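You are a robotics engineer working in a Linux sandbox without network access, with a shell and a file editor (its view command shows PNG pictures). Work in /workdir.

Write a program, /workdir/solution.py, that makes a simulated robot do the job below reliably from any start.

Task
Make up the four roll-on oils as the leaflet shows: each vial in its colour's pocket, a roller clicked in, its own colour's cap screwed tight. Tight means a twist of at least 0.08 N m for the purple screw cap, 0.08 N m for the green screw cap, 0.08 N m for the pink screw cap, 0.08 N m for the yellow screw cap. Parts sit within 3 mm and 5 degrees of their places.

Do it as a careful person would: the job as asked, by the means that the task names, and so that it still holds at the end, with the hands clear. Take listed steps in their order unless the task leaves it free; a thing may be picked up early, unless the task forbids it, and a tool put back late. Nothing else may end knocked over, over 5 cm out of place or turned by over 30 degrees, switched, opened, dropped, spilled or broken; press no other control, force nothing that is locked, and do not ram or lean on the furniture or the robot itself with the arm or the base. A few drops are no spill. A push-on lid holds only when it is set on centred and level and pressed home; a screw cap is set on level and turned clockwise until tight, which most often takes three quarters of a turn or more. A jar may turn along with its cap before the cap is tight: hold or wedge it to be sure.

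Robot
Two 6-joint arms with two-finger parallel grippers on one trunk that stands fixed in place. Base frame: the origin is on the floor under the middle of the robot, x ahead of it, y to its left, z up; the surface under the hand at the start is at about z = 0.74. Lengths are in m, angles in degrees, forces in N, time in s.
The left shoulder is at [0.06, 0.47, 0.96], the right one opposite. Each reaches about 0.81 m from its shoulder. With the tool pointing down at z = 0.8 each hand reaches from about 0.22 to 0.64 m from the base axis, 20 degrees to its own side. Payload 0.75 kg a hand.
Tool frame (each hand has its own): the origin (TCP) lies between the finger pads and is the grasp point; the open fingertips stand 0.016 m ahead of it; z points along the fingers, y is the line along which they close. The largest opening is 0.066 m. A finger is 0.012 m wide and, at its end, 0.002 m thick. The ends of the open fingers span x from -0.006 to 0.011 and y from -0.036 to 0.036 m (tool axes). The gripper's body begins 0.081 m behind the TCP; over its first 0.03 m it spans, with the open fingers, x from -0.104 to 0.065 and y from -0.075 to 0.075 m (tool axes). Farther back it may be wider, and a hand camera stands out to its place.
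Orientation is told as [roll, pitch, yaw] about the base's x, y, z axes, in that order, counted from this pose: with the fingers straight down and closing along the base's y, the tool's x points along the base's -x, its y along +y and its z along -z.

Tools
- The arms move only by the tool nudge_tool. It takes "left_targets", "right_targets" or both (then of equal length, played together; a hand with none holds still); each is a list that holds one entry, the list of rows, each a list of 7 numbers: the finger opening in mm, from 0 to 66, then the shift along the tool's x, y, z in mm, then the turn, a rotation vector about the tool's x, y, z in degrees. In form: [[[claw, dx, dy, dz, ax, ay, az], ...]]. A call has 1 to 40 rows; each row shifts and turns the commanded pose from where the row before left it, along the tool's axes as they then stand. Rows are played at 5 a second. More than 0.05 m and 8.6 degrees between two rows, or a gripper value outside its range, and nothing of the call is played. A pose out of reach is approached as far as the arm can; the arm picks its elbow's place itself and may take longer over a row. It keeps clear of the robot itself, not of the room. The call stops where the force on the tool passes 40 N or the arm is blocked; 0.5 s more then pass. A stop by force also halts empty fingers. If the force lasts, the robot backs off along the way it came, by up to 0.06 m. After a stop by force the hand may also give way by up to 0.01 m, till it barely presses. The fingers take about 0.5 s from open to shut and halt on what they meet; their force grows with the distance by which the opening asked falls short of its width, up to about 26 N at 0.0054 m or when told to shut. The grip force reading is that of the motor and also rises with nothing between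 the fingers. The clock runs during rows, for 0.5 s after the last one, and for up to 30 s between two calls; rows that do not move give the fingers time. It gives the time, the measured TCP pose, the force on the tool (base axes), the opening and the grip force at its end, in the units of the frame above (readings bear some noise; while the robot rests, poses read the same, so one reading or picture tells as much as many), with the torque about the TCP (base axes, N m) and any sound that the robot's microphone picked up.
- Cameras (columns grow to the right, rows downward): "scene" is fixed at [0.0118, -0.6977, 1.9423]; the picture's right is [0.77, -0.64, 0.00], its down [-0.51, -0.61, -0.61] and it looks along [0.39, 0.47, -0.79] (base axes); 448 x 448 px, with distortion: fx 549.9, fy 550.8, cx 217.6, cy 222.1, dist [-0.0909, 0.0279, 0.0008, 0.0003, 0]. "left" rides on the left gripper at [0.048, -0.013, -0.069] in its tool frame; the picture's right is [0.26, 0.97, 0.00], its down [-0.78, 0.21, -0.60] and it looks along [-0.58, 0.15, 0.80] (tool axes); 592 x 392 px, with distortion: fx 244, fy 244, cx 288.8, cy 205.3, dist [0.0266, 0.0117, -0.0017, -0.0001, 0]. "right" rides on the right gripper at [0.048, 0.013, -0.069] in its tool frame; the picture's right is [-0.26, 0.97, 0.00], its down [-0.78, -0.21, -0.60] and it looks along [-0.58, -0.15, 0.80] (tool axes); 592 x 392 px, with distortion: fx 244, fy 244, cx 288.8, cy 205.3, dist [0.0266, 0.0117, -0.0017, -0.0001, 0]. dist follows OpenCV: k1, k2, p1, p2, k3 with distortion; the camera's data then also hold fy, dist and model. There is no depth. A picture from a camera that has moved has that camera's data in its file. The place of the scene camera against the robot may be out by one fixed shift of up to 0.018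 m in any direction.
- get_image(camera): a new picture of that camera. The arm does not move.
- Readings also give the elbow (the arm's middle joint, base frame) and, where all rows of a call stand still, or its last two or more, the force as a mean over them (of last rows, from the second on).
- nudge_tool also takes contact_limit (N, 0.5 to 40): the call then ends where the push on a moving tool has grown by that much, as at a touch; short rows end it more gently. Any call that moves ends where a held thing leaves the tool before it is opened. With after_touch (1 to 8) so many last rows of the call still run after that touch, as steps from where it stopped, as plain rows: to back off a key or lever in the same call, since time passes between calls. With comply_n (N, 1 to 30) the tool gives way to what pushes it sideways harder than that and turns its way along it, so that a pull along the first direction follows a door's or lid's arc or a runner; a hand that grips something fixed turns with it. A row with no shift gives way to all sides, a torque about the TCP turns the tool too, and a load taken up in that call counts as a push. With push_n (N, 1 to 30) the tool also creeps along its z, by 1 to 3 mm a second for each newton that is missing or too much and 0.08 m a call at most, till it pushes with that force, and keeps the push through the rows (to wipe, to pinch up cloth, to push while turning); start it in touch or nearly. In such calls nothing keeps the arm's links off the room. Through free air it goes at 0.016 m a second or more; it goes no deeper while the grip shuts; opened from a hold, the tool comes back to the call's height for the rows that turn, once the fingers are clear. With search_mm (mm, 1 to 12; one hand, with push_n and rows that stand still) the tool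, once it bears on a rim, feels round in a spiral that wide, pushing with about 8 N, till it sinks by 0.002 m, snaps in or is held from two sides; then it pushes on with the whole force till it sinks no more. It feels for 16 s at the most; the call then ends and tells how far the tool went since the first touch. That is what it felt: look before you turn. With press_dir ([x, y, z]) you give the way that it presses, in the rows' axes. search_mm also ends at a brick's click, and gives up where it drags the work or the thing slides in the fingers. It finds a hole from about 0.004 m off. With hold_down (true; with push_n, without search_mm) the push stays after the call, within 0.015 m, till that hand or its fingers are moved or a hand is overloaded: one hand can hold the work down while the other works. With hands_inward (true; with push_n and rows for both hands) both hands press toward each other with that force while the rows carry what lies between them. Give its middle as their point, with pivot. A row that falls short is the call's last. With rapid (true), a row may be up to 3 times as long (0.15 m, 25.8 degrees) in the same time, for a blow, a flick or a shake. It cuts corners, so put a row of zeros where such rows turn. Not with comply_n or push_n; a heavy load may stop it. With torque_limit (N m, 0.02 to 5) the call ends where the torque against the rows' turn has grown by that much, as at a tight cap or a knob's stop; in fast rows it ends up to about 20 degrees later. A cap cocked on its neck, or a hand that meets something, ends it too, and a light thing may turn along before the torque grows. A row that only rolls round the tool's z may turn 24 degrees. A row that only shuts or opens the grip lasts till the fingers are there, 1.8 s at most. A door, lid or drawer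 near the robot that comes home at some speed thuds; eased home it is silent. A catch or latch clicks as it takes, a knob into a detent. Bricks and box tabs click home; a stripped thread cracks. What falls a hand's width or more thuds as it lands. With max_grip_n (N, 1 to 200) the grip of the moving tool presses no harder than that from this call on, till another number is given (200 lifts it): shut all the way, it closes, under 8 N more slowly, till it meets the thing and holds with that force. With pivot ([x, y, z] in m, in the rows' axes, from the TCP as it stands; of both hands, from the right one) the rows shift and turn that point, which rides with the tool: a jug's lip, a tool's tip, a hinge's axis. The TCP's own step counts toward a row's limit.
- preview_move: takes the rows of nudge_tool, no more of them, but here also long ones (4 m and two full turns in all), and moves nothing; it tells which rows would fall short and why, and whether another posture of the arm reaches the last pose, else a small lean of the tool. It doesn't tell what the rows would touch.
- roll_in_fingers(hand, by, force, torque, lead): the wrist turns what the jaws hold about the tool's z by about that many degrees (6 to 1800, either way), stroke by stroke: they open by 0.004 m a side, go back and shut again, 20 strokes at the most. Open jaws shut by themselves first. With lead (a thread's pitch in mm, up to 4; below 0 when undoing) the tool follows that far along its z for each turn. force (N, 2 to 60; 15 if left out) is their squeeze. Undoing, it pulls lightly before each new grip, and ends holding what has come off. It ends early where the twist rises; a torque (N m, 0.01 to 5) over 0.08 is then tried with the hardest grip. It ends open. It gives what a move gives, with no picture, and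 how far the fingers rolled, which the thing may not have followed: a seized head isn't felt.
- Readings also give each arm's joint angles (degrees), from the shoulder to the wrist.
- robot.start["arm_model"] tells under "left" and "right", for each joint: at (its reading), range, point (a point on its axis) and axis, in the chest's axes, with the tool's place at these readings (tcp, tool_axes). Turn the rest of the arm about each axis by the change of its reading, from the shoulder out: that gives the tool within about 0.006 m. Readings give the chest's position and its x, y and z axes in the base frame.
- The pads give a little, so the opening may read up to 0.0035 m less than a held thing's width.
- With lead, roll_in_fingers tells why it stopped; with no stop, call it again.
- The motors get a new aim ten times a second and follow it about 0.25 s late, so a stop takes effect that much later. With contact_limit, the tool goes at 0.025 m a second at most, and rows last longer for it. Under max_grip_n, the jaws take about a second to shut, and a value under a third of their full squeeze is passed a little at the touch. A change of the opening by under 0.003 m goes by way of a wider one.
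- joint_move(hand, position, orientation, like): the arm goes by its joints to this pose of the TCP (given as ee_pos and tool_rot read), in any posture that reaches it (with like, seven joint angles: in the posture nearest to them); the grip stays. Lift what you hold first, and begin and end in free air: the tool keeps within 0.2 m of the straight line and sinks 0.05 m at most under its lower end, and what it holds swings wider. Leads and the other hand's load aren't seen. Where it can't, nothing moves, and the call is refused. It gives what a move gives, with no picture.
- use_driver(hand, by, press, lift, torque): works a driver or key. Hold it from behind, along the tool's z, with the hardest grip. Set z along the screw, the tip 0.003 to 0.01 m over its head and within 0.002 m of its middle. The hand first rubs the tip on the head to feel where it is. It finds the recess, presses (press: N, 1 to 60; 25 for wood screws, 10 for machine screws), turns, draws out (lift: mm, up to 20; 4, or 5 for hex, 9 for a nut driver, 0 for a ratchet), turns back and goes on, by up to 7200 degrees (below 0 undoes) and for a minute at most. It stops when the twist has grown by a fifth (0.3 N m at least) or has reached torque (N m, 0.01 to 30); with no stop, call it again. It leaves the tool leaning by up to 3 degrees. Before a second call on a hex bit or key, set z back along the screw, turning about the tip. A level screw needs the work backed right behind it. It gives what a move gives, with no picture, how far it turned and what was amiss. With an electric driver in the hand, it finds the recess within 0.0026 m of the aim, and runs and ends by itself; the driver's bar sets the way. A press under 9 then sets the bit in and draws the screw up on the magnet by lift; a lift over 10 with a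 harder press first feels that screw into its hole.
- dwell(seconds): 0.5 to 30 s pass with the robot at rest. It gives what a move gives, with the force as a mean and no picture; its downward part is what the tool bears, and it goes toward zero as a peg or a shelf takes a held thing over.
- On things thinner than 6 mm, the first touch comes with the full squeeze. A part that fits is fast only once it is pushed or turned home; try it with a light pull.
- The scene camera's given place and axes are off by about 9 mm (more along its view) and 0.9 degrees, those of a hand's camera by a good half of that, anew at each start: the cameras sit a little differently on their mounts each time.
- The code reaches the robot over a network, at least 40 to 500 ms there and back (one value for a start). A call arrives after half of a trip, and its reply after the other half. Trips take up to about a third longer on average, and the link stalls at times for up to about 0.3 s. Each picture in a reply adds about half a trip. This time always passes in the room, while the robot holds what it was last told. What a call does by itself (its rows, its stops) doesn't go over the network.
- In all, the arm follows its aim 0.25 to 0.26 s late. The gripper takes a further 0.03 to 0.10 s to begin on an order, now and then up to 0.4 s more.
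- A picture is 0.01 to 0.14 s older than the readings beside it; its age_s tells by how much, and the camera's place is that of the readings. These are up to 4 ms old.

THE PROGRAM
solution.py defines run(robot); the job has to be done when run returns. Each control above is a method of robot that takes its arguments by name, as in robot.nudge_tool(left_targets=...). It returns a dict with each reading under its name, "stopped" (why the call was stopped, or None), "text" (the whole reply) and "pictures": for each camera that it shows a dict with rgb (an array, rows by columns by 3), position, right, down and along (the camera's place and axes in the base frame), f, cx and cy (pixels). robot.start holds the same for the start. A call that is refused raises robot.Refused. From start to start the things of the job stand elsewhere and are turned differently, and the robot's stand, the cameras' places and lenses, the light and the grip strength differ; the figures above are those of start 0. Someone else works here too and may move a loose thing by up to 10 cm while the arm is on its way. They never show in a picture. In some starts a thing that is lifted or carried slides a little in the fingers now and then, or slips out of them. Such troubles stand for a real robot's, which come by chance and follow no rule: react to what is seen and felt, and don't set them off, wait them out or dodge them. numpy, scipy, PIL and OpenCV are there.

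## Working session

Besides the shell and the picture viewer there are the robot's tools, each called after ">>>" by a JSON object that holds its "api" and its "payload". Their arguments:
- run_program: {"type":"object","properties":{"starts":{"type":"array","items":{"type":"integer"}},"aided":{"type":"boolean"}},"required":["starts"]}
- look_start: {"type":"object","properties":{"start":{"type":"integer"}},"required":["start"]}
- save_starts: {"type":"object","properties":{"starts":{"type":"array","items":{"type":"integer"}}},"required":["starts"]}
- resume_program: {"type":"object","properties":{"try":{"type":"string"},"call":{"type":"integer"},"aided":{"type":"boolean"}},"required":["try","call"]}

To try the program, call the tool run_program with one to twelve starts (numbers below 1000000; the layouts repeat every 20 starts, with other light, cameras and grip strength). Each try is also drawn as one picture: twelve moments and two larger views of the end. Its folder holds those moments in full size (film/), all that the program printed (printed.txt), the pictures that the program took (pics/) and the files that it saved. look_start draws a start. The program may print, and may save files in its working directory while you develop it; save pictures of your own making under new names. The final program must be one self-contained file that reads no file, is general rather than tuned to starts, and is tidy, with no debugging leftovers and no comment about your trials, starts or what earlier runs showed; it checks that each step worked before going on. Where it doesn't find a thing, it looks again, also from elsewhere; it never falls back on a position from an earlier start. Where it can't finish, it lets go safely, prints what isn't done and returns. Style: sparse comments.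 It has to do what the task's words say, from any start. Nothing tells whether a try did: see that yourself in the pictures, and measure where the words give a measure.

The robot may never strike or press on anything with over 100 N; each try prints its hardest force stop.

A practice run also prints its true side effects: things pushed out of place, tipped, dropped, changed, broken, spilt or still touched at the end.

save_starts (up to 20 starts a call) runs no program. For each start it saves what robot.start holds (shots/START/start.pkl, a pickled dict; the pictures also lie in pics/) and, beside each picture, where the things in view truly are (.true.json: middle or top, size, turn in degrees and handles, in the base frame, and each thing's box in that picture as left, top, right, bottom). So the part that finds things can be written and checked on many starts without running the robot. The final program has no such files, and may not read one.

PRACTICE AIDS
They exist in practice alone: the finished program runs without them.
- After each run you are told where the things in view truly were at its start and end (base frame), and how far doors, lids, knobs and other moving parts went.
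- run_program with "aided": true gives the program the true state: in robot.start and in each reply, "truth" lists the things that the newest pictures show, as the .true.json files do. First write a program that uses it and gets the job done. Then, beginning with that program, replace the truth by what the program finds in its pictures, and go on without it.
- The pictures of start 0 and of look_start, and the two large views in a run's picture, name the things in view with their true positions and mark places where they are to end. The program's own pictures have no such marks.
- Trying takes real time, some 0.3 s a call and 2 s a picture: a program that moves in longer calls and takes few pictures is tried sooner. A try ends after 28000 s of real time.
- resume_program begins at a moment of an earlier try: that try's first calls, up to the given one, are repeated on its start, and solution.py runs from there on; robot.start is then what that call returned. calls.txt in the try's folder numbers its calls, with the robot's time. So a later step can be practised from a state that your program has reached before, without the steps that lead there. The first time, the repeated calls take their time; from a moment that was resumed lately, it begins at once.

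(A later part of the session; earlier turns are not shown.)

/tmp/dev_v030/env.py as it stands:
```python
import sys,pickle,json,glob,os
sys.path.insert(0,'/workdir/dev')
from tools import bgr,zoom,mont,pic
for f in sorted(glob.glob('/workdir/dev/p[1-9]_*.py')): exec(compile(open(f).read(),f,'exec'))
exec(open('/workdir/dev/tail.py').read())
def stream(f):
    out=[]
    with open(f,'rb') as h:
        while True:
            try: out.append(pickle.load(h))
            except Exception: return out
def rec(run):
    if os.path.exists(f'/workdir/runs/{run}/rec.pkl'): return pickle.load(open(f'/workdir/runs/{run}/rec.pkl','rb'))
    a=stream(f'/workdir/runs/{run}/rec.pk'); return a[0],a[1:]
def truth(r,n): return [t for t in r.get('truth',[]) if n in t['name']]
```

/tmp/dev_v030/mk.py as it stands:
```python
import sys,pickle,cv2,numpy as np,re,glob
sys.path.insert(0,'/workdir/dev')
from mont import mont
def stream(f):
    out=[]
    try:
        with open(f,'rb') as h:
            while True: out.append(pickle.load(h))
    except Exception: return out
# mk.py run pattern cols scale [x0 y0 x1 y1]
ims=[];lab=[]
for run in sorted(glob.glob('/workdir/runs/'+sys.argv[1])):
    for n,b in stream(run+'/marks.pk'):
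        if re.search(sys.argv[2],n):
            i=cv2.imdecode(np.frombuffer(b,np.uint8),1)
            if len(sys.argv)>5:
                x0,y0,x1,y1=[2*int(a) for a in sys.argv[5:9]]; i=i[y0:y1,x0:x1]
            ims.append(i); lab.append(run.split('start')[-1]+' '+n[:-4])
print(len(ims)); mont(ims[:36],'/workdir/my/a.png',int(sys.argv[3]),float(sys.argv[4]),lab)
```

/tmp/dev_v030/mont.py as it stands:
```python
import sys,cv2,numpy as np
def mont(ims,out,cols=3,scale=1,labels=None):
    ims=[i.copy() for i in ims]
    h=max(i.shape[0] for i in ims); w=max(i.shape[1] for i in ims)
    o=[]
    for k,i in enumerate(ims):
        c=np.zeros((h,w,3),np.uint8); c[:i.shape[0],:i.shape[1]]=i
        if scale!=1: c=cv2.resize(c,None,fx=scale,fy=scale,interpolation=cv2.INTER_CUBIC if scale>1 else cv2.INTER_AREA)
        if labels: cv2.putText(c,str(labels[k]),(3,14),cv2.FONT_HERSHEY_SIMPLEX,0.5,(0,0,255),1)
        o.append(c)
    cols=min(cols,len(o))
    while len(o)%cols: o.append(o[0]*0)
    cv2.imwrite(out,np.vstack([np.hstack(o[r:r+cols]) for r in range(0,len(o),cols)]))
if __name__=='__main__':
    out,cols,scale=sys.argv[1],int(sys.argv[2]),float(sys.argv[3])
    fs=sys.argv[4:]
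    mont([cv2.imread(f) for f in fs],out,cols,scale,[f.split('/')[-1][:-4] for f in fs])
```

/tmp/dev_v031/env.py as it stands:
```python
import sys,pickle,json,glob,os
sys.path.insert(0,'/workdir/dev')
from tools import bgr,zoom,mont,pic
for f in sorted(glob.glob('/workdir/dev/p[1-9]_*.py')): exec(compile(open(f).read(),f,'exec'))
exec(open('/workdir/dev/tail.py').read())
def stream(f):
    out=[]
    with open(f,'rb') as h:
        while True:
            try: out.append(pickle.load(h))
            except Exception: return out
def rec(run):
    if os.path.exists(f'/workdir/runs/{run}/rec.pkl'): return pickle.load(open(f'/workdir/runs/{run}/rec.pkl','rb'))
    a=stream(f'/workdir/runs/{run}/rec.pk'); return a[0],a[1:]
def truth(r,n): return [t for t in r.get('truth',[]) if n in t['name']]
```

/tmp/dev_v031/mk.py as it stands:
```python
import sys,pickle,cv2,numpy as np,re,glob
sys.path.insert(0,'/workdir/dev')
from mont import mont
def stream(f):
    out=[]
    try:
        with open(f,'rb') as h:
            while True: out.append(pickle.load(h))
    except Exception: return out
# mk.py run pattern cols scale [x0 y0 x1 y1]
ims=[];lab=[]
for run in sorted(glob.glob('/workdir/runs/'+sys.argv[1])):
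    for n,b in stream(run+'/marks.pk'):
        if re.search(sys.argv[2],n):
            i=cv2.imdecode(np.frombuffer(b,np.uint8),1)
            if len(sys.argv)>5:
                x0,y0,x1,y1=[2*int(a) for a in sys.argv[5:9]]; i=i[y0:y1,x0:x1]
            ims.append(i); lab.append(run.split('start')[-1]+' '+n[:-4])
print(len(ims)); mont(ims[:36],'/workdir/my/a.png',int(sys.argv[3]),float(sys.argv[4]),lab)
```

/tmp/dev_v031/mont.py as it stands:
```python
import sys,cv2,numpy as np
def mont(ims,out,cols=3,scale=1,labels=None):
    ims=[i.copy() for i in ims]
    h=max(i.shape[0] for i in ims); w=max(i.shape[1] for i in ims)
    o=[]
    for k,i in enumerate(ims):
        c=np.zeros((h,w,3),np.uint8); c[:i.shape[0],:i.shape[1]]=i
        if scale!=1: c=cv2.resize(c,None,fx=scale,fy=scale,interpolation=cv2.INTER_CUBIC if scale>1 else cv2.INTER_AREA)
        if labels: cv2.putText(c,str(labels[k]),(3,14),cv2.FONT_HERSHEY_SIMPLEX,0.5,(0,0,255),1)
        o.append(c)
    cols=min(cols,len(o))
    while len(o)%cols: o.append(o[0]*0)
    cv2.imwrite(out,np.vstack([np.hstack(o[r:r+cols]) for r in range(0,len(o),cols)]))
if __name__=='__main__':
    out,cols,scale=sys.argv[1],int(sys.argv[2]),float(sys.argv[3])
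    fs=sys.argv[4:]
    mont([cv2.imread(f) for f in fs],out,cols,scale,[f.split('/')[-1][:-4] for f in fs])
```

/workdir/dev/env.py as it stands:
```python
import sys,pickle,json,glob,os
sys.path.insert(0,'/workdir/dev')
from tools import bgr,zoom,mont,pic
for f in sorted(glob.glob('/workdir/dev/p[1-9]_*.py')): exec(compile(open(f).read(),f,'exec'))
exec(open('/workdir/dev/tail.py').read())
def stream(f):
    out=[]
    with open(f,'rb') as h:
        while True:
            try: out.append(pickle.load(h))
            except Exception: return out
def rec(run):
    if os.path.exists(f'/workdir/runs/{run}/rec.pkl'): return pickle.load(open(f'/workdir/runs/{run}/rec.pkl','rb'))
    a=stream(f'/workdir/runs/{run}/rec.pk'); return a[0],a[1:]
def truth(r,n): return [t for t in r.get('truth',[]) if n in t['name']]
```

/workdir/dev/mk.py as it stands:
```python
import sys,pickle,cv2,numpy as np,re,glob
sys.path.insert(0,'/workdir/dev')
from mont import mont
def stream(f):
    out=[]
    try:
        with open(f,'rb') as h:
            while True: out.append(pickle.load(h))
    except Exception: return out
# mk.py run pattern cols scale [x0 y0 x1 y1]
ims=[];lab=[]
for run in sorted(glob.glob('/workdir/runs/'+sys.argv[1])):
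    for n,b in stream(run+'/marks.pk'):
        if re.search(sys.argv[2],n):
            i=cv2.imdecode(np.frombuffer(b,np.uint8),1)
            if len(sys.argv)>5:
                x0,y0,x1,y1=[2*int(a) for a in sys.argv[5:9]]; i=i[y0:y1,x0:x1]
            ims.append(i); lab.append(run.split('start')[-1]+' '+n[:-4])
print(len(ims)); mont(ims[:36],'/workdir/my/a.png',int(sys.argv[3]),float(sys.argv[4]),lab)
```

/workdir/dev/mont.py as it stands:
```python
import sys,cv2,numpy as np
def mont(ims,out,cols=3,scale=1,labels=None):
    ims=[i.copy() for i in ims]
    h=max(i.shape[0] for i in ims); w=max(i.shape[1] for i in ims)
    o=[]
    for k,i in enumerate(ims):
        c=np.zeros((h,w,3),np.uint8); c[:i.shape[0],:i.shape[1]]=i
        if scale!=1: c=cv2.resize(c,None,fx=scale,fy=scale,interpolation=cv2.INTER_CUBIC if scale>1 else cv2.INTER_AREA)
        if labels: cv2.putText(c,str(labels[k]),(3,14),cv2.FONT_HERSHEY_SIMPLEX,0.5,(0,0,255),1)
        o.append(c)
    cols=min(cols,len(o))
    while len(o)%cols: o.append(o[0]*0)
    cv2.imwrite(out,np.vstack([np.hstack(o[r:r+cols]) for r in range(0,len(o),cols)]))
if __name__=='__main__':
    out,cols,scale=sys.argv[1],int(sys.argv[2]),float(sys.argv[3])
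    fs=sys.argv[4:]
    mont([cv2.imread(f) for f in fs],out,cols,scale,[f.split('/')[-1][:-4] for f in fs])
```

```bash
cd /workdir; grep -v -e calibrate -e '^\.' runs/032_start52/notes.txt | awk '$1>=196 && $1<=232' | cut -c1-200; python3 dev/mk.py '032_start52' 'm02[012]' 4 0.5
```

```text
  204 checkpoint ('put_vial204', 204)
  207    part vial pink [629.31 208.34 748.  ] 115 124 [ 0.35  5.74 -2.06  0.42 -0.16  9.18]
  207    colour vial purple 284.0993 0.27757522 0.73827255
  207    part vial purple [631.47 216.8  748.  ] 115 124 [-1.66 -2.74 -2.24  0.44 -0.2   9.16]
  207    colour vial purple 284.17407 0.27684692 0.73867613
  207 choose vial [('pink', np.float64(1.7)), ('pink', np.float64(0.1))] 1
  209    part vial pink [629.66 214.09 748.  ] 128 131 [-1.4  -1.54 -2.22  0.24  0.01  0.89]
  209    colour vial pink 313.7934 0.48194247 0.37054825
  209    part vial pink [625.38 213.45 748.  ] 127 131 [ 2.89 -0.91 -2.24  0.24 -0.   10.06]
  209    colour vial pink 313.79352 0.48179892 0.3705357
  209    part vial pink [617.39 316.43 748.  ] 58 167 [-1.38 -9.52  9.47  0.93 -1.87 10.44]
  209    part vial pink [617.39 316.43 748.  ] 43 175 [ 4.51  5.02 -5.52 -1.26  0.45  6.97]
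  209    part vial pink [617.39 316.43 748.  ] 39 143 [-0.52  2.94 -1.22  1.12  1.2   6.71]
  209    part vial pink [653.6  362.28 748.  ] 42 135 [-0.46  1.26 -3.24 -0.56  0.42 10.26]
  209    part vial pink [653.6  362.28 748.  ] 42 136 [ -0.21   1.6   -3.57  -0.75   0.23 -19.64]
  209    part vial pink [653.6  362.28 748.  ] 26 105 [-4.61 -8.17  6.54  0.21 -1.03 -2.87]
  209 TROUBLE put_vial the pink vial is no longer where it was lavender[625, 207, 784]/-82/0
  212 checkpoint ('put_vial212', 212)
  215    part vial pink [631.32 208.38 748.  ] 120 126 [-1.39  5.98 -2.57  0.55 -0.25  9.38]
  215    colour vial purple 283.73172 0.285598 0.7427796
  215    part vial purple [631.47 216.8  748.  ] 117 125 [-1.66 -2.41 -2.4   0.52 -0.26  9.57]
  215    colour vial purple 283.74368 0.2853747 0.74121416
  215 choose vial [('pink', np.float64(1.7)), ('pink', np.float64(0.1))] 1
  217    part vial pink [629.93 214.36 748.  ] 130 136 [-1.75 -1.63 -2.22  0.22  0.06  0.39]
  217    colour vial pink 313.66696 0.48887044 0.36483008
  217    part vial pink [625.35 213.55 748.  ] 130 136 [ 2.84 -0.82 -2.23  0.22  0.04  9.76]
  217    colour vial pink 313.6846 0.488897 0.36482635
  217    part vial pink [617.33 316.46 748.  ] 54 167 [ -2.29 -10.2   10.69   1.5   -1.85  10.73]
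  217    part vial pink [617.33 316.46 748.  ] 39 175 [ 4.13  5.01 -5.29 -1.3   0.38  7.63]
  217    part vial pink [617.33 316.46 748.  ] 40 143 [-1.71  1.48  0.73  2.02  0.83  6.82]
  217    part vial pink [651.5  362.35 748.  ] 44 135 [ 1.4   2.04 -3.81 -0.62  0.44 10.5 ]
  217    part vial pink [651.5  362.35 748.  ] 43 136 [  1.35   1.99  -3.76  -0.72   0.31 -19.9 ]
  217    part vial pink [651.5  362.35 748.  ] 34 105 [ 13.27  21.09 -17.2   -1.81   1.96  -4.7 ]
  217 TROUBLE put_vial the pink vial is no longer where it was lavender[625, 207, 784]/-82/0
  220 checkpoint ('put_vial220', 220)
  223    part vial pink [629.29 208.3  748.  ] 117 125 [ 0.38  6.01 -2.59  0.48 -0.2   8.96]
  223    colour vial purple 283.51312 0.28752604 0.7350433
  223    part vial purple [631.46 216.76 748.  ] 117 124 [-1.8  -2.44 -2.52  0.47 -0.22  8.97]
  223    colour vial purple 283.71115 0.28639805 0.7369897
  223 choose vial [('pink', np.float64(1.7)), ('pink', np.float64(0.1))] 1
  225    part vial pink [629.68 214.31 748.  ] 129 133 [-1.21 -1.72 -2.17  0.2   0.01  1.1 ]
  225    colour vial pink 313.4445 0.490825 0.36019707
  225    part vial pink [625.44 213.31 748.  ] 129 133 [ 3.04 -0.71 -2.2   0.21  0.02 10.  ]
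  225    colour vial pink 313.451 0.49080727 0.3601219
  225    part vial pink [617.43 316.4  748.  ] 48 174 [ 6.94 11.16 -7.56  0.75  2.89 10.05]
  225    part vial pink [617.43 316.4  748.  ] 37 173 [ -4.47  -0.11  -3.91  -2.32  -0.2  -21.16]
  225    part vial pink [617.43 316.4  748.  ] 44 139 [-4.08 -3.56  7.95  1.14  0.7   4.46]
  225    part vial pink [653.64 362.26 748.  ] 45 134 [ 0.3   1.13 -4.02 -0.86  0.32 10.65]
  225    part vial pink [653.64 362.26 748.  ] 44 135 [  0.4    1.35  -4.23  -1.01   0.3  -19.85]
  225    part vial pink [653.64 362.26 748.  ] 29 118 [-5.24 -3.99 -8.98 -1.01  1.21 -9.24]
  225 TROUBLE put_vial the pink vial is no longer where it was lavender[625, 207, 784]/-82/0
  228 checkpoint ('put_vial228', 228)
  231    part vial pink [629.31 210.35 748.  ] 109 122 [ 0.47  4.04 -1.86  0.71 -0.45  8.37]
  231    colour vial purple 278.364 0.31176412 0.7028177
  231    part vial purple [631.44 216.7  748.  ] 113 121 [-1.98 -2.27 -1.23  0.47 -0.57  9.35]
  231    colour vial purple 278.87692 0.30989465 0.70417535
  231 choose vial [('pink', np.float64(1.7)), ('pink', np.float64(0.1))] 1
6
```

View /workdir/my/a.png

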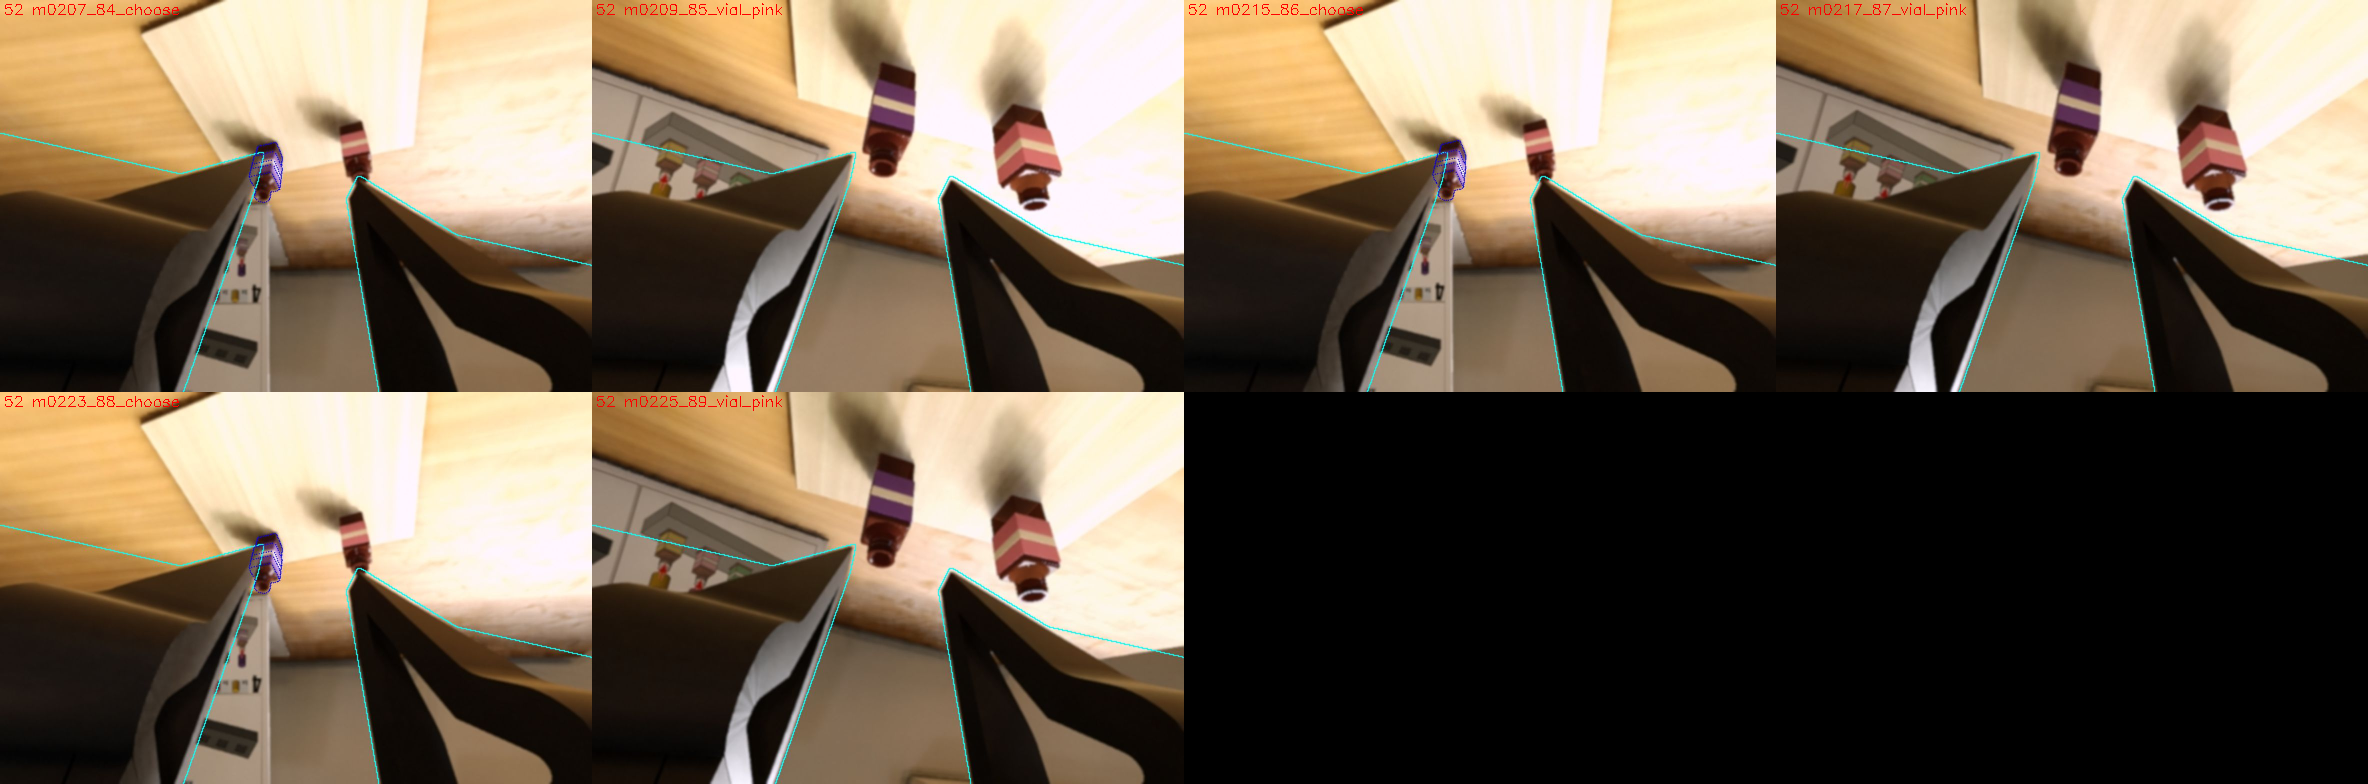

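```bash
cd /workdir; grep -v -e calibrate -e '^\.' -e haul -e ' part ' runs/032_start56/notes.txt | awk '$1<=112' | cut -c1-170 | head -70; echo; n=$(grep -m1 TROUBLE runs/032_start58/notes.txt | awk '{print $1}'); grep -v -e calibrate -e '^\.' -e ' part ' runs/032_start58/notes.txt | awk -v n=$n '$1>=n-14 && $1<=n+20' | cut -c1-200;  grep -e 'block at' -e drag runs/032_start58/notes.txt; python3 dev/mk.py '032_start58' 'no_block' 4 0.5
```

```text
    0 checkpoint ('wake0', 0)
    7 mount left 0.99 [-2.15  1.56  4.93 -0.49 -0.21 -0.24]
    7 checkpoint ('wake7', 7)
   14 mount right 0.99 [ 3.26 -0.53 -2.95  0.16 -0.28 -0.02]
   14 checkpoint ('bring_block14', 14)
   17   block 60 297 312 [ 0.85 -3.95 -1.1  -3.95 -1.22 -2.07]
   17 block at [ 0.59 -0.11] -87.47 spare -0.2124
   17 drag 0.03725 yellow [ 0.25 -0.06  0.77]
   19   block 36 199 206 [ 3.22  1.43  1.48  0.3  -0.25  0.1 ]
   39   block 36 258 261 [-1.01  4.12 -0.68 -0.74  0.29  3.34]
   39 block at [ 0.35 -0.04] -170 spare 0.01413
   39 drag 0.04449 yellow [ 0.26 -0.12  0.77]
   41   block 36 263 267 [-0.78 -2.84 -0.68 -0.47 -0.51 -0.12]
   56   block 36 37 259 [-4.83 11.23  1.9   0.69 -0.56  3.54]
   56   block 60 298 309 [ 7.85  0.26  1.08  0.26  0.11 -0.23]
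   56 block at [ 0.35 -0.04] -167.9 spare 0.01577
   56 drag 0.0438 yellow [ 0.26 -0.13  0.77]
   58   block 36 255 259 [ 0.31 -1.1  -0.29 -0.3  -0.17 -0.12]
   73   block 36 33 262 [-0.81 13.84  3.15  0.9  -0.63  3.22]
   73   block 60 301 306 [9.75 1.54 0.95 0.22 0.07 0.4 ]
   73 block at [ 0.34 -0.04] -167.2 spare 0.01644
   73 drag 0.04366 yellow [ 0.26 -0.13  0.77]
   75   block 36 263 265 [ 0.61 -0.73 -0.63 -0.31 -0.07 -0.13]
   90   block 36 38 243 [-12.84   5.78  -0.31   0.04  -0.32  -9.21]
   90   block 60 301 306 [ 8.6   1.29  0.95  0.2   0.1  -0.21]
   90 block at [ 0.34 -0.04] -166.5 spare 0.0169
   90 drag 0.04207 yellow [ 0.26 -0.12  0.77]
   92   block 36 263 267 [ 1.05 -0.35 -0.4  -0.26 -0.08 -0.13]
  107   block 36 36 260 [-4.22 11.77  1.84  0.76 -0.41  2.74]
  107   block 60 304 307 [ 9.05  1.97  0.5   0.26 -0.   -0.37]
  107 checkpoint ('put_vial107', 107)
  112   block 36 292 304 [ 0.88 -6.46  1.01 -1.14  3.6  -1.64]

  374 stroke 265 [ 0.    0.    0.01  0.01  0.04  0.01  0.02  0.02 -0.02  0.04  0.02  0.05] 0.0218 lavender[404, -50, 789]/-153/1 purple s[405, -51, 830]/149/1 roller b[405, -51, 827]/-42/1
  379   block 36 128 197 [-0.12  0.04  0.01 -0.13 -0.2  -0.02]
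  379   block 60 46 279 [-3.34  1.58 -1.24 -0.04  0.65  9.46]
  379   block 60 49 311 [ 9.4  11.51  6.77  0.53 -0.49 -1.68]
  379   block 60 62 358 [ -9.24 -13.36  -4.79  -0.78   2.08  16.01]
  379   block 60 36 354 [-3.84  0.34 -1.71  0.37  0.21 12.65]
  379   block 60 67 340 [-0.1  -0.8  -2.51  1.56 -1.73  0.05]
  379 TROUBLE screw_cap the block is not to be seen lavender[404, -50, 788]/-153/0 purple s[404, -50, 830]/150/0 roller b[404, -50, 827]/-42/0
  382 checkpoint ('screw_cap382', 382)
  385   block 36 139 178 [ 0.02 -0.75 -0.54 -0.37 -0.43 -0.19]
  385   cap on 82 86 [-0.16 -0.15 63.17  0.16 -0.36] lavender[404, -50, 788]/-153/0 purple s[404, -50, 830]/150/0 roller b[404, -50, 827]/-42/0
  387   block 36 130 201 [0.08 0.52 0.7  0.22 0.53 0.07]
  387   block 60 49 362 [ -7.93   4.81 -15.04  -3.36  -2.58  -2.04]
  387   block 60 67 338 [ 2.81 -5.01 -9.65  3.96 -4.91  4.65]
  387   block 60 49 432 [-1.21 -0.63 -2.77 -0.48 -0.22  0.26]
  387   block 60 77 336 [-4.86 -1.43  2.69  0.96  1.78 -1.32]
  387   block 60 109 193 [-14.27  -2.79   1.33   0.32   0.77  -3.68]
  387 TROUBLE screw_cap the block is not to be seen lavender[404, -50, 788]/-153/0 purple s[404, -50, 830]/150/0 roller b[404, -50, 827]/-42/0
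  390 checkpoint ('screw_cap390', 390)
  393   block 36 139 181 [-0.24  0.16 -0.41  0.3  -0.38  0.03]
  393   block 60 27 414 [  6.92  -2.04 -11.8   -1.68   1.79  10.09]
  393   block 60 35 328 [-14.6    1.79   1.42  -0.99  -0.26   1.64]
  393   block 60 34 400 [  6.67   9.77 -24.04  -2.6    1.17  11.98]
  393   block 60 35 274 [ -3.31   7.76 -16.31   1.63  -4.26  -5.7 ]
  393   block 60 50 330 [  0.29   3.09 -18.6    0.46   3.39   7.26]
  393   cap on 80 86 [ 0.05 -0.04 63.41  0.   -0.35] lavender[404, -50, 788]/-153/0 purple s[404, -50, 830]/150/0 roller b[404, -50, 827]/-42/0
  395   block 36 128 190 [0.49 0.62 1.1  0.07 0.92 0.03]
  395   block 60 60 447 [-16.19   1.87 -13.    -3.29   3.73   1.49]
  395   block 60 36 340 [-3.02 -1.08 -1.07  0.35 -0.2  10.97]
  395   block 60 43 315 [ 3.68 12.34 -6.01  1.3  -4.02 -6.1 ]
  395   block 60 105 196 [-16.    -0.94   2.11   0.07   1.23  -4.51]
  395   block 60 75 337 [-2.36 -5.58  1.39  2.56  1.94  4.59]
  395 TROUBLE screw_cap the block is not to be seen lavender[404, -50, 788]/-153/0 purple s[404, -50, 830]/150/0 roller b[404, -50, 827]/-42/0
  398 checkpoint ('screw_cap398', 398)
   17 block at [ 0.58 -0.09] -91.23 spare -0.1796
   17 drag 0.03881 yellow [ 0.25 -0.07  0.77]
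   37 block at [ 0.34 -0.05] -167.6 spare 0.02464
   37 drag 0.04398 yellow [ 0.26 -0.12  0.77]
   52 block at [ 0.34 -0.07] -154.5 spare 0.03191
   52 drag 0.04345 pink [ 0.31 -0.1   0.77]
   64 block at [ 0.33 -0.08] -153.3 spare 0.04427
10
```

View /workdir/my/a.png

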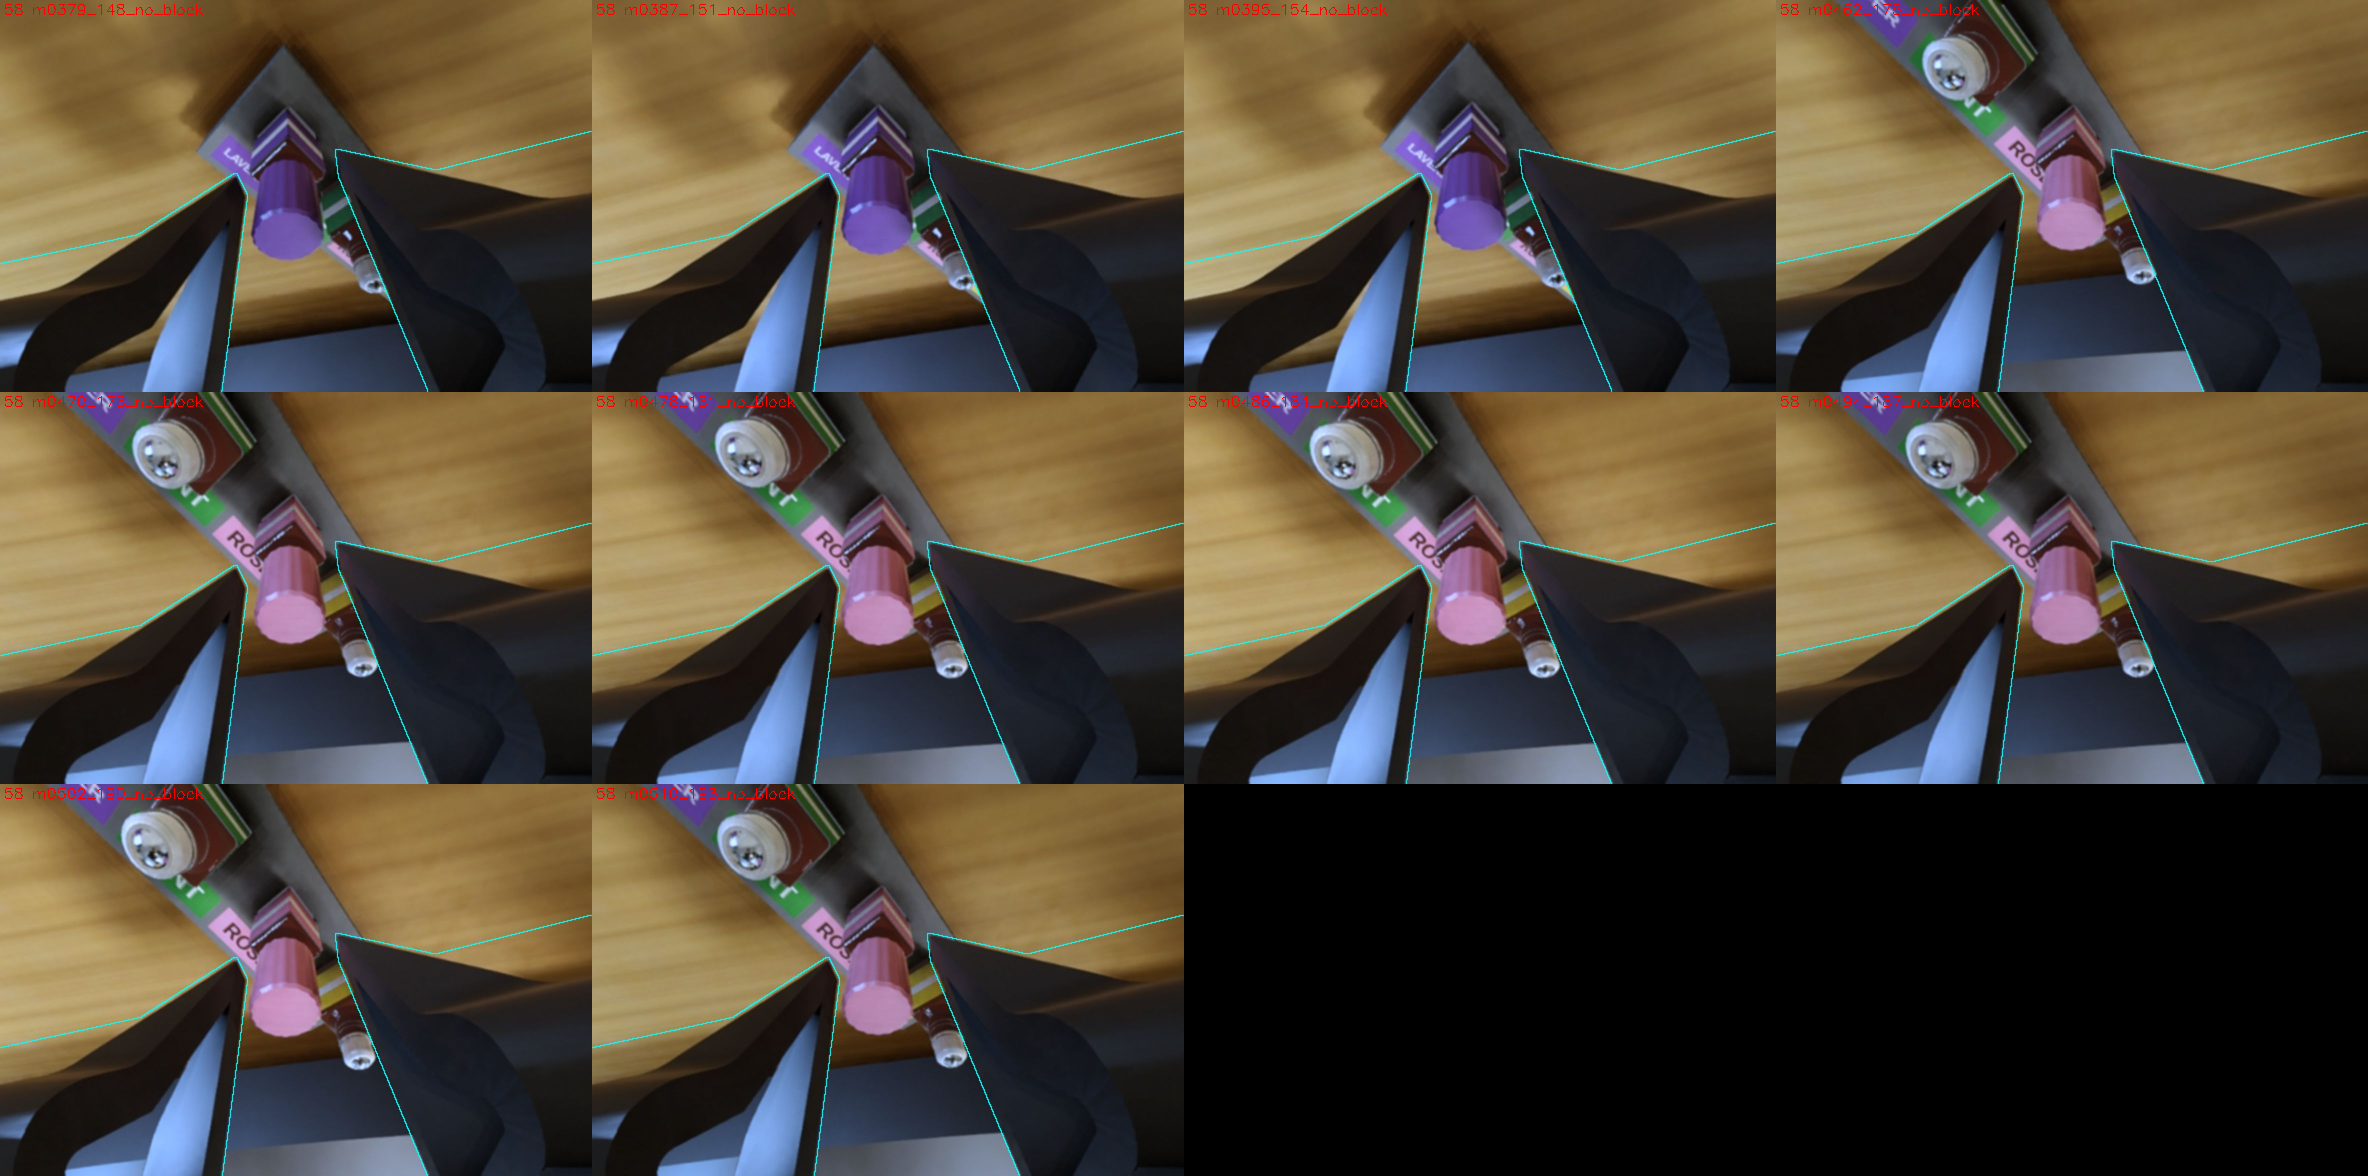

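```bash
cd /workdir; grep -e 'haul' -e drag -e 'block at' runs/032_start56/notes.txt | awk '$1<=75' | cut -c1-170;  grep -e 'haul' -e drag -e 'block at' runs/032_start58/notes.txt | tail -12; cd dev; python3 - <<'EOF'
from env import *
S,R=rec('032_start56')
for i,(n,kw,r) in enumerate(R[36:58],37):
    b=truth(r,'block'); print(i,n,r.get('right_ee_pos'),r.get('right_tool_rot'),r.get('right_opening'),b and (b[0]['centre'],b[0]['yaw'],b[0]['tilt']))
EOF
grep -h -e 'block at' -e ' drag ' ../runs/03[012]*/notes.txt | cut -c1-80 | paste - - - | head -30
```

```text
   17 block at [ 0.59 -0.11] -87.47 spare -0.2124
   17 drag 0.03725 yellow [ 0.25 -0.06  0.77]
   24 haul [ 0.7  -0.85  4.87  0.21 -0.01 -0.5 ] [-7.81  2.98 -0.  ] [ 7.4 -4.   0.8]
   25 haul [ 3.48 -1.49  7.12  0.27 -0.84 -0.31] [-10.16   2.57  -0.  ] [10.1 -2.3  4. ]
   26 haul [-0.66  3.38  7.67  0.6  -0.24  0.33] [-10.72   0.97  -0.  ] [ 9.6 -3.   4.4]
   27 haul [ 1.03  5.15  8.95  0.92 -0.84  0.17] [-12.92  -2.26  -0.  ] [11.2  1.2  3.8]
   28 haul [ 1.73  0.34  7.96  0.54 -0.49 -0.58] [-14.14  -2.92  -0.  ] [13.   1.   3.7]
   29 haul [ 2.2   0.69  7.36  0.73 -0.45 -0.17] [-15.65  -3.89  -0.  ] [10.6 -1.   5.2]
   30 haul [ 1.58 -0.5   6.92  0.52 -0.05 -0.36] [-16.47  -3.89  -0.  ] [12.7 -0.1  5.5]
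   31 haul [-0.66  0.18  6.91  0.72 -0.2  -0.58] [-16.13  -3.9   -0.  ] [13.2 -1.   6.5]
   32 haul [ 4.4   1.05  6.18  0.74 -0.41 -0.35] [-17.29  -4.99  -0.  ] [15.8 -1.9 20.4]
   33 haul [ 30.64 -10.09   6.85   0.54  -0.38  -3.78] [-17.94  -1.47  -0.  ] [19.5 -5.  18.4]
   34 haul [13.07 -2.42  6.37  1.01  0.29 -2.75] [-17.96  -1.22  -0.  ] [11.8 -0.2 16.4]
   39 block at [ 0.35 -0.04] -170 spare 0.01413
   39 drag 0.04449 yellow [ 0.26 -0.12  0.77]
   49 haul [12.04 -6.72  7.99  0.55 -0.18 -2.21] [-10.42  -3.66  -0.  ] [ 0.8  0.4 -0.2]
   50 haul [ 1.94 -7.99 -2.62 -0.59  0.83 -1.42] [-11.15   1.71  -0.  ] [ 1.4  3.  -1.7]
   51 haul [ 0.94 -1.58 -0.08  0.32  0.46 -1.43] [-11.63   2.73  -0.  ] [ 0.6  0.2 -1.9]
   56 block at [ 0.35 -0.04] -167.9 spare 0.01577
   56 drag 0.0438 yellow [ 0.26 -0.13  0.77]
   66 haul [ 11.57 -11.     0.67  -0.54   0.38  -2.33] [-9.27 -0.9  -0.  ] [ 0.5  2.  -1.2]
   67 haul [ 2.99 -4.9  -1.99 -0.49  0.65 -1.29] [-10.95   2.29  -0.  ] [ 1.6  3.4 -2.5]
   68 haul [ 2.22 -0.69 -0.13  0.28  0.75 -1.28] [-12.35   2.63  -0.  ] [ 0.1  0.3 -0.8]
   73 block at [ 0.34 -0.04] -167.2 spare 0.01644
   73 drag 0.04366 yellow [ 0.26 -0.13  0.77]
   31 haul [10.19 -0.71  9.09  0.52 -0.43 -1.51] [-16.57  -7.02   0.  ] [17.4 -1.3 26.2]
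   32 haul [10.08 -0.71  9.09  0.61 -0.48 -1.4 ] [-16.91  -6.16   0.  ] [16.1  0.3 25.5]
   37 block at [ 0.34 -0.05] -167.6 spare 0.02464
   37 drag 0.04398 yellow [ 0.26 -0.12  0.77]
   45 haul [ 2.76  0.24  4.76  0.53 -0.29  0.05] [-1.84 -8.5   0.  ] [1.7 9.9 1.7]
   46 haul [ 3.18  3.37  7.95  1.26 -0.62  0.16] [ -4.11 -11.24   0.  ] [ 2.9 11.5  3.8]
   47 haul [ 3.19  3.28  7.96  1.07 -0.75 -0.16] [ -6.39 -13.91   0.  ] [ 1.1  5.3 14.6]
   52 block at [ 0.34 -0.07] -154.5 spare 0.03191
   52 drag 0.04345 pink [ 0.31 -0.1   0.77]
   58 haul [ 0.79 -0.86  1.79 -0.05 -0.3  -0.05] [-3.85 -6.7   0.  ] [ 6.   9.2 -0.6]
   59 haul [ 0.79 -0.76  1.69  0.04 -0.35 -0.05] [-4.18 -6.29  0.  ] [-0.5 -1.9  9. ]
   64 block at [ 0.33 -0.08] -153.3 spare 0.04427
37 nudge_tool [0.2986, -0.0857, 0.8306] [-2.1, -4.1, 61.3] 0.0661 ([0.352, -0.052, 0.754], -169.0, 0)
38 nudge_tool [0.3492, -0.1104, 0.9242] [-3.3, -11.2, 55.8] 0.0661 ([0.352, -0.052, 0.754], -169.0, 0)
39 get_image None None None ([0.352, -0.052, 0.754], -169.0, 0)
40 nudge_tool [0.2984, -0.0836, 0.8351] [-3.0, -2.3, 63.3] 0.0661 ([0.352, -0.052, 0.754], -169.0, 0)
41 get_image None None None ([0.352, -0.052, 0.754], -169.0, 0)
42 nudge_tool [0.2984, -0.0839, 0.8353] [-3.0, -2.2, 63.3] 0.0002 ([0.352, -0.052, 0.754], -169.0, 0)
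43 nudge_tool [0.2967, -0.0829, 0.7917] [-3.3, -2.4, 62.4] 0.0002 ([0.352, -0.052, 0.754], -169.0, 0)
44 nudge_tool [0.2955, -0.0829, 0.7903] [-3.5, -2.1, 62.6] 0.0002 ([0.352, -0.052, 0.754], -169.0, 0)
45 nudge_tool [0.2946, -0.0819, 0.791] [-3.6, -2.1, 62.8] 0.0002 ([0.352, -0.052, 0.754], -169.0, 0)
46 nudge_tool [0.2927, -0.0822, 0.7899] [-3.4, -2.2, 62.9] 0.0002 ([0.352, -0.052, 0.754], -169.0, 0)
47 nudge_tool [0.2942, -0.0793, 0.7913] [-3.5, -2.5, 63.1] 0.0002 ([0.352, -0.052, 0.754], -169.0, 0)
48 nudge_tool [0.3003, -0.082, 0.7818] [-3.6, -2.8, 62.6] 0.0002 ([0.352, -0.052, 0.754], -169.0, 0)
49 nudge_tool [0.2832, -0.1117, 0.7772] [-3.0, -2.5, 61.9] 0.0002 ([0.352, -0.052, 0.754], -169.0, 0)
50 nudge_tool [0.2669, -0.1438, 0.7668] [-2.4, -1.0, 61.4] 0.0002 ([0.352, -0.052, 0.754], -169.0, 0)
51 nudge_tool [0.2659, -0.1373, 0.7692] [-2.3, -2.0, 61.4] 0.0002 ([0.352, -0.052, 0.754], -169.0, 0)
52 nudge_tool [0.2774, -0.1429, 0.7698] [-2.3, -2.4, 59.6] 0.0002 ([0.352, -0.052, 0.754], -169.0, 0)
53 nudge_tool [0.2902, -0.1517, 0.8226] [-2.8, -3.0, 57.1] 0.0002 ([0.352, -0.052, 0.754], -169.0, 0)
54 nudge_tool [0.2902, -0.1517, 0.8227] [-2.8, -3.0, 57.1] 0.066 ([0.352, -0.052, 0.754], -169.0, 0)
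55 nudge_tool [0.3272, -0.1467, 0.9228] [-4.0, -10.7, 54.4] 0.066 ([0.352, -0.052, 0.754], -169.0, 0)
56 get_image None None None ([0.352, -0.052, 0.754], -169.0, 0)
57 nudge_tool [0.2895, -0.0821, 0.8317] [-3.5, -2.4, 62.3] 0.066 ([0.352, -0.052, 0.754], -169.0, 0)
58 get_image None None None ([0.352, -0.052, 0.754], -169.0, 0)
   17 block at [ 0.59 -0.07] -66.18 spare -0.2172	   17 drag 0.0437 yellow [ 0.26 -0.12  0.77]	   39 block at [ 0.33 -0.08] -152.4 spare 0.04121
   17 block at [ 0.55 -0.02] -69.01 spare -0.1476	   17 drag 0.03503 yellow [ 0.27 -0.13  0.77]	   38 block at [ 0.33 -0.08] -143.3 spare 0.02859
   38 drag 0.03737 pink [ 0.31 -0.1   0.77]	   17 block at [ 0.6  -0.04] -92.02 spare -0.1651	   17 drag 0.03626 yellow [ 0.26 -0.09  0.77]
   40 block at [ 0.33 -0.06] -159.9 spare 0.0323	   40 drag 0.04187 pink [ 0.31 -0.1   0.77]	   17 block at [ 0.59 -0.06] -89.16 spare -0.1698
   17 drag 0.0352 yellow [ 0.25 -0.07  0.77]	   39 block at [ 0.33 -0.04] -167.8 spare 0.02876	   39 drag 0.04142 yellow [ 0.26 -0.12  0.77]
   52 block at [ 0.33 -0.07] -150.5 spare 0.03526	   17 block at [ 0.55 -0.09] -79.31 spare -0.1926	   17 drag 0.04037 yellow [ 0.26 -0.11  0.77]
   38 block at [ 0.33 -0.07] -157 spare 0.04005	   17 block at [ 0.59 -0.07] -66.14 spare -0.2172	   17 drag 0.04369 yellow [ 0.26 -0.12  0.77]
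   39 block at [ 0.33 -0.08] -151.9 spare 0.04115	   17 block at [ 0.6  -0.04] -92.01 spare -0.1646	   17 drag 0.03637 yellow [ 0.26 -0.09  0.77]
   21 block at [ 0.53 -0.01] -94.7 spare -0.1386	   21 drag 0.04355 yellow [ 0.26 -0.13  0.77]	   39 block at [ 0.33 -0.08] -147.6 spare 0.03724
   17 block at [ 0.55 -0.09] -79.33 spare -0.1924	   17 drag 0.04034 yellow [ 0.26 -0.11  0.77]	   19 block at [0.54 0.  ] -79.94 spare -0.1441
   19 drag 0.03612 yellow [ 0.27 -0.13  0.77]	   39 block at [ 0.33 -0.08] -143.5 spare 0.03375	   39 drag 0.0371 pink [ 0.31 -0.1   0.77]
   17 block at [ 0.59 -0.03] -77.38 spare -0.1649	   17 drag 0.04212 yellow [ 0.26 -0.12  0.77]	   40 block at [ 0.33 -0.08] -151.4 spare 0.04046
   17 block at [ 0.56 -0.05] -109.4 spare -0.1399	   17 drag 0.03833 yellow [ 0.25 -0.08  0.77]	   38 block at [ 0.33 -0.05] -165.7 spare 0.03253
   38 drag 0.04108 yellow [ 0.26 -0.12  0.77]	   17 block at [ 0.59 -0.07] -115.7 spare -0.1535	   17 drag 0.04189 pink [ 0.31 -0.1   0.77]
   35 block at [ 0.33 -0.08] -147.1 spare 0.03609	   17 block at [ 0.59 -0.11] -87.47 spare -0.2124	   17 drag 0.03725 yellow [ 0.25 -0.06  0.77]
   39 block at [ 0.35 -0.04] -170 spare 0.01413	   39 drag 0.04449 yellow [ 0.26 -0.12  0.77]	   56 block at [ 0.35 -0.04] -167.9 spare 0.01577
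   56 drag 0.0438 yellow [ 0.26 -0.13  0.77]	   73 block at [ 0.34 -0.04] -167.2 spare 0.01644	   73 drag 0.04366 yellow [ 0.26 -0.13  0.77]
   90 block at [ 0.34 -0.04] -166.5 spare 0.0169	   90 drag 0.04207 yellow [ 0.26 -0.12  0.77]	   17 block at [ 0.58 -0.09] -91.23 spare -0.1796
   17 drag 0.03881 yellow [ 0.25 -0.07  0.77]	   37 block at [ 0.34 -0.05] -167.6 spare 0.02464	   37 drag 0.04398 yellow [ 0.26 -0.12  0.77]
   52 block at [ 0.34 -0.07] -154.5 spare 0.03191	   52 drag 0.04345 pink [ 0.31 -0.1   0.77]	   64 block at [ 0.33 -0.08] -153.3 spare 0.04427
```

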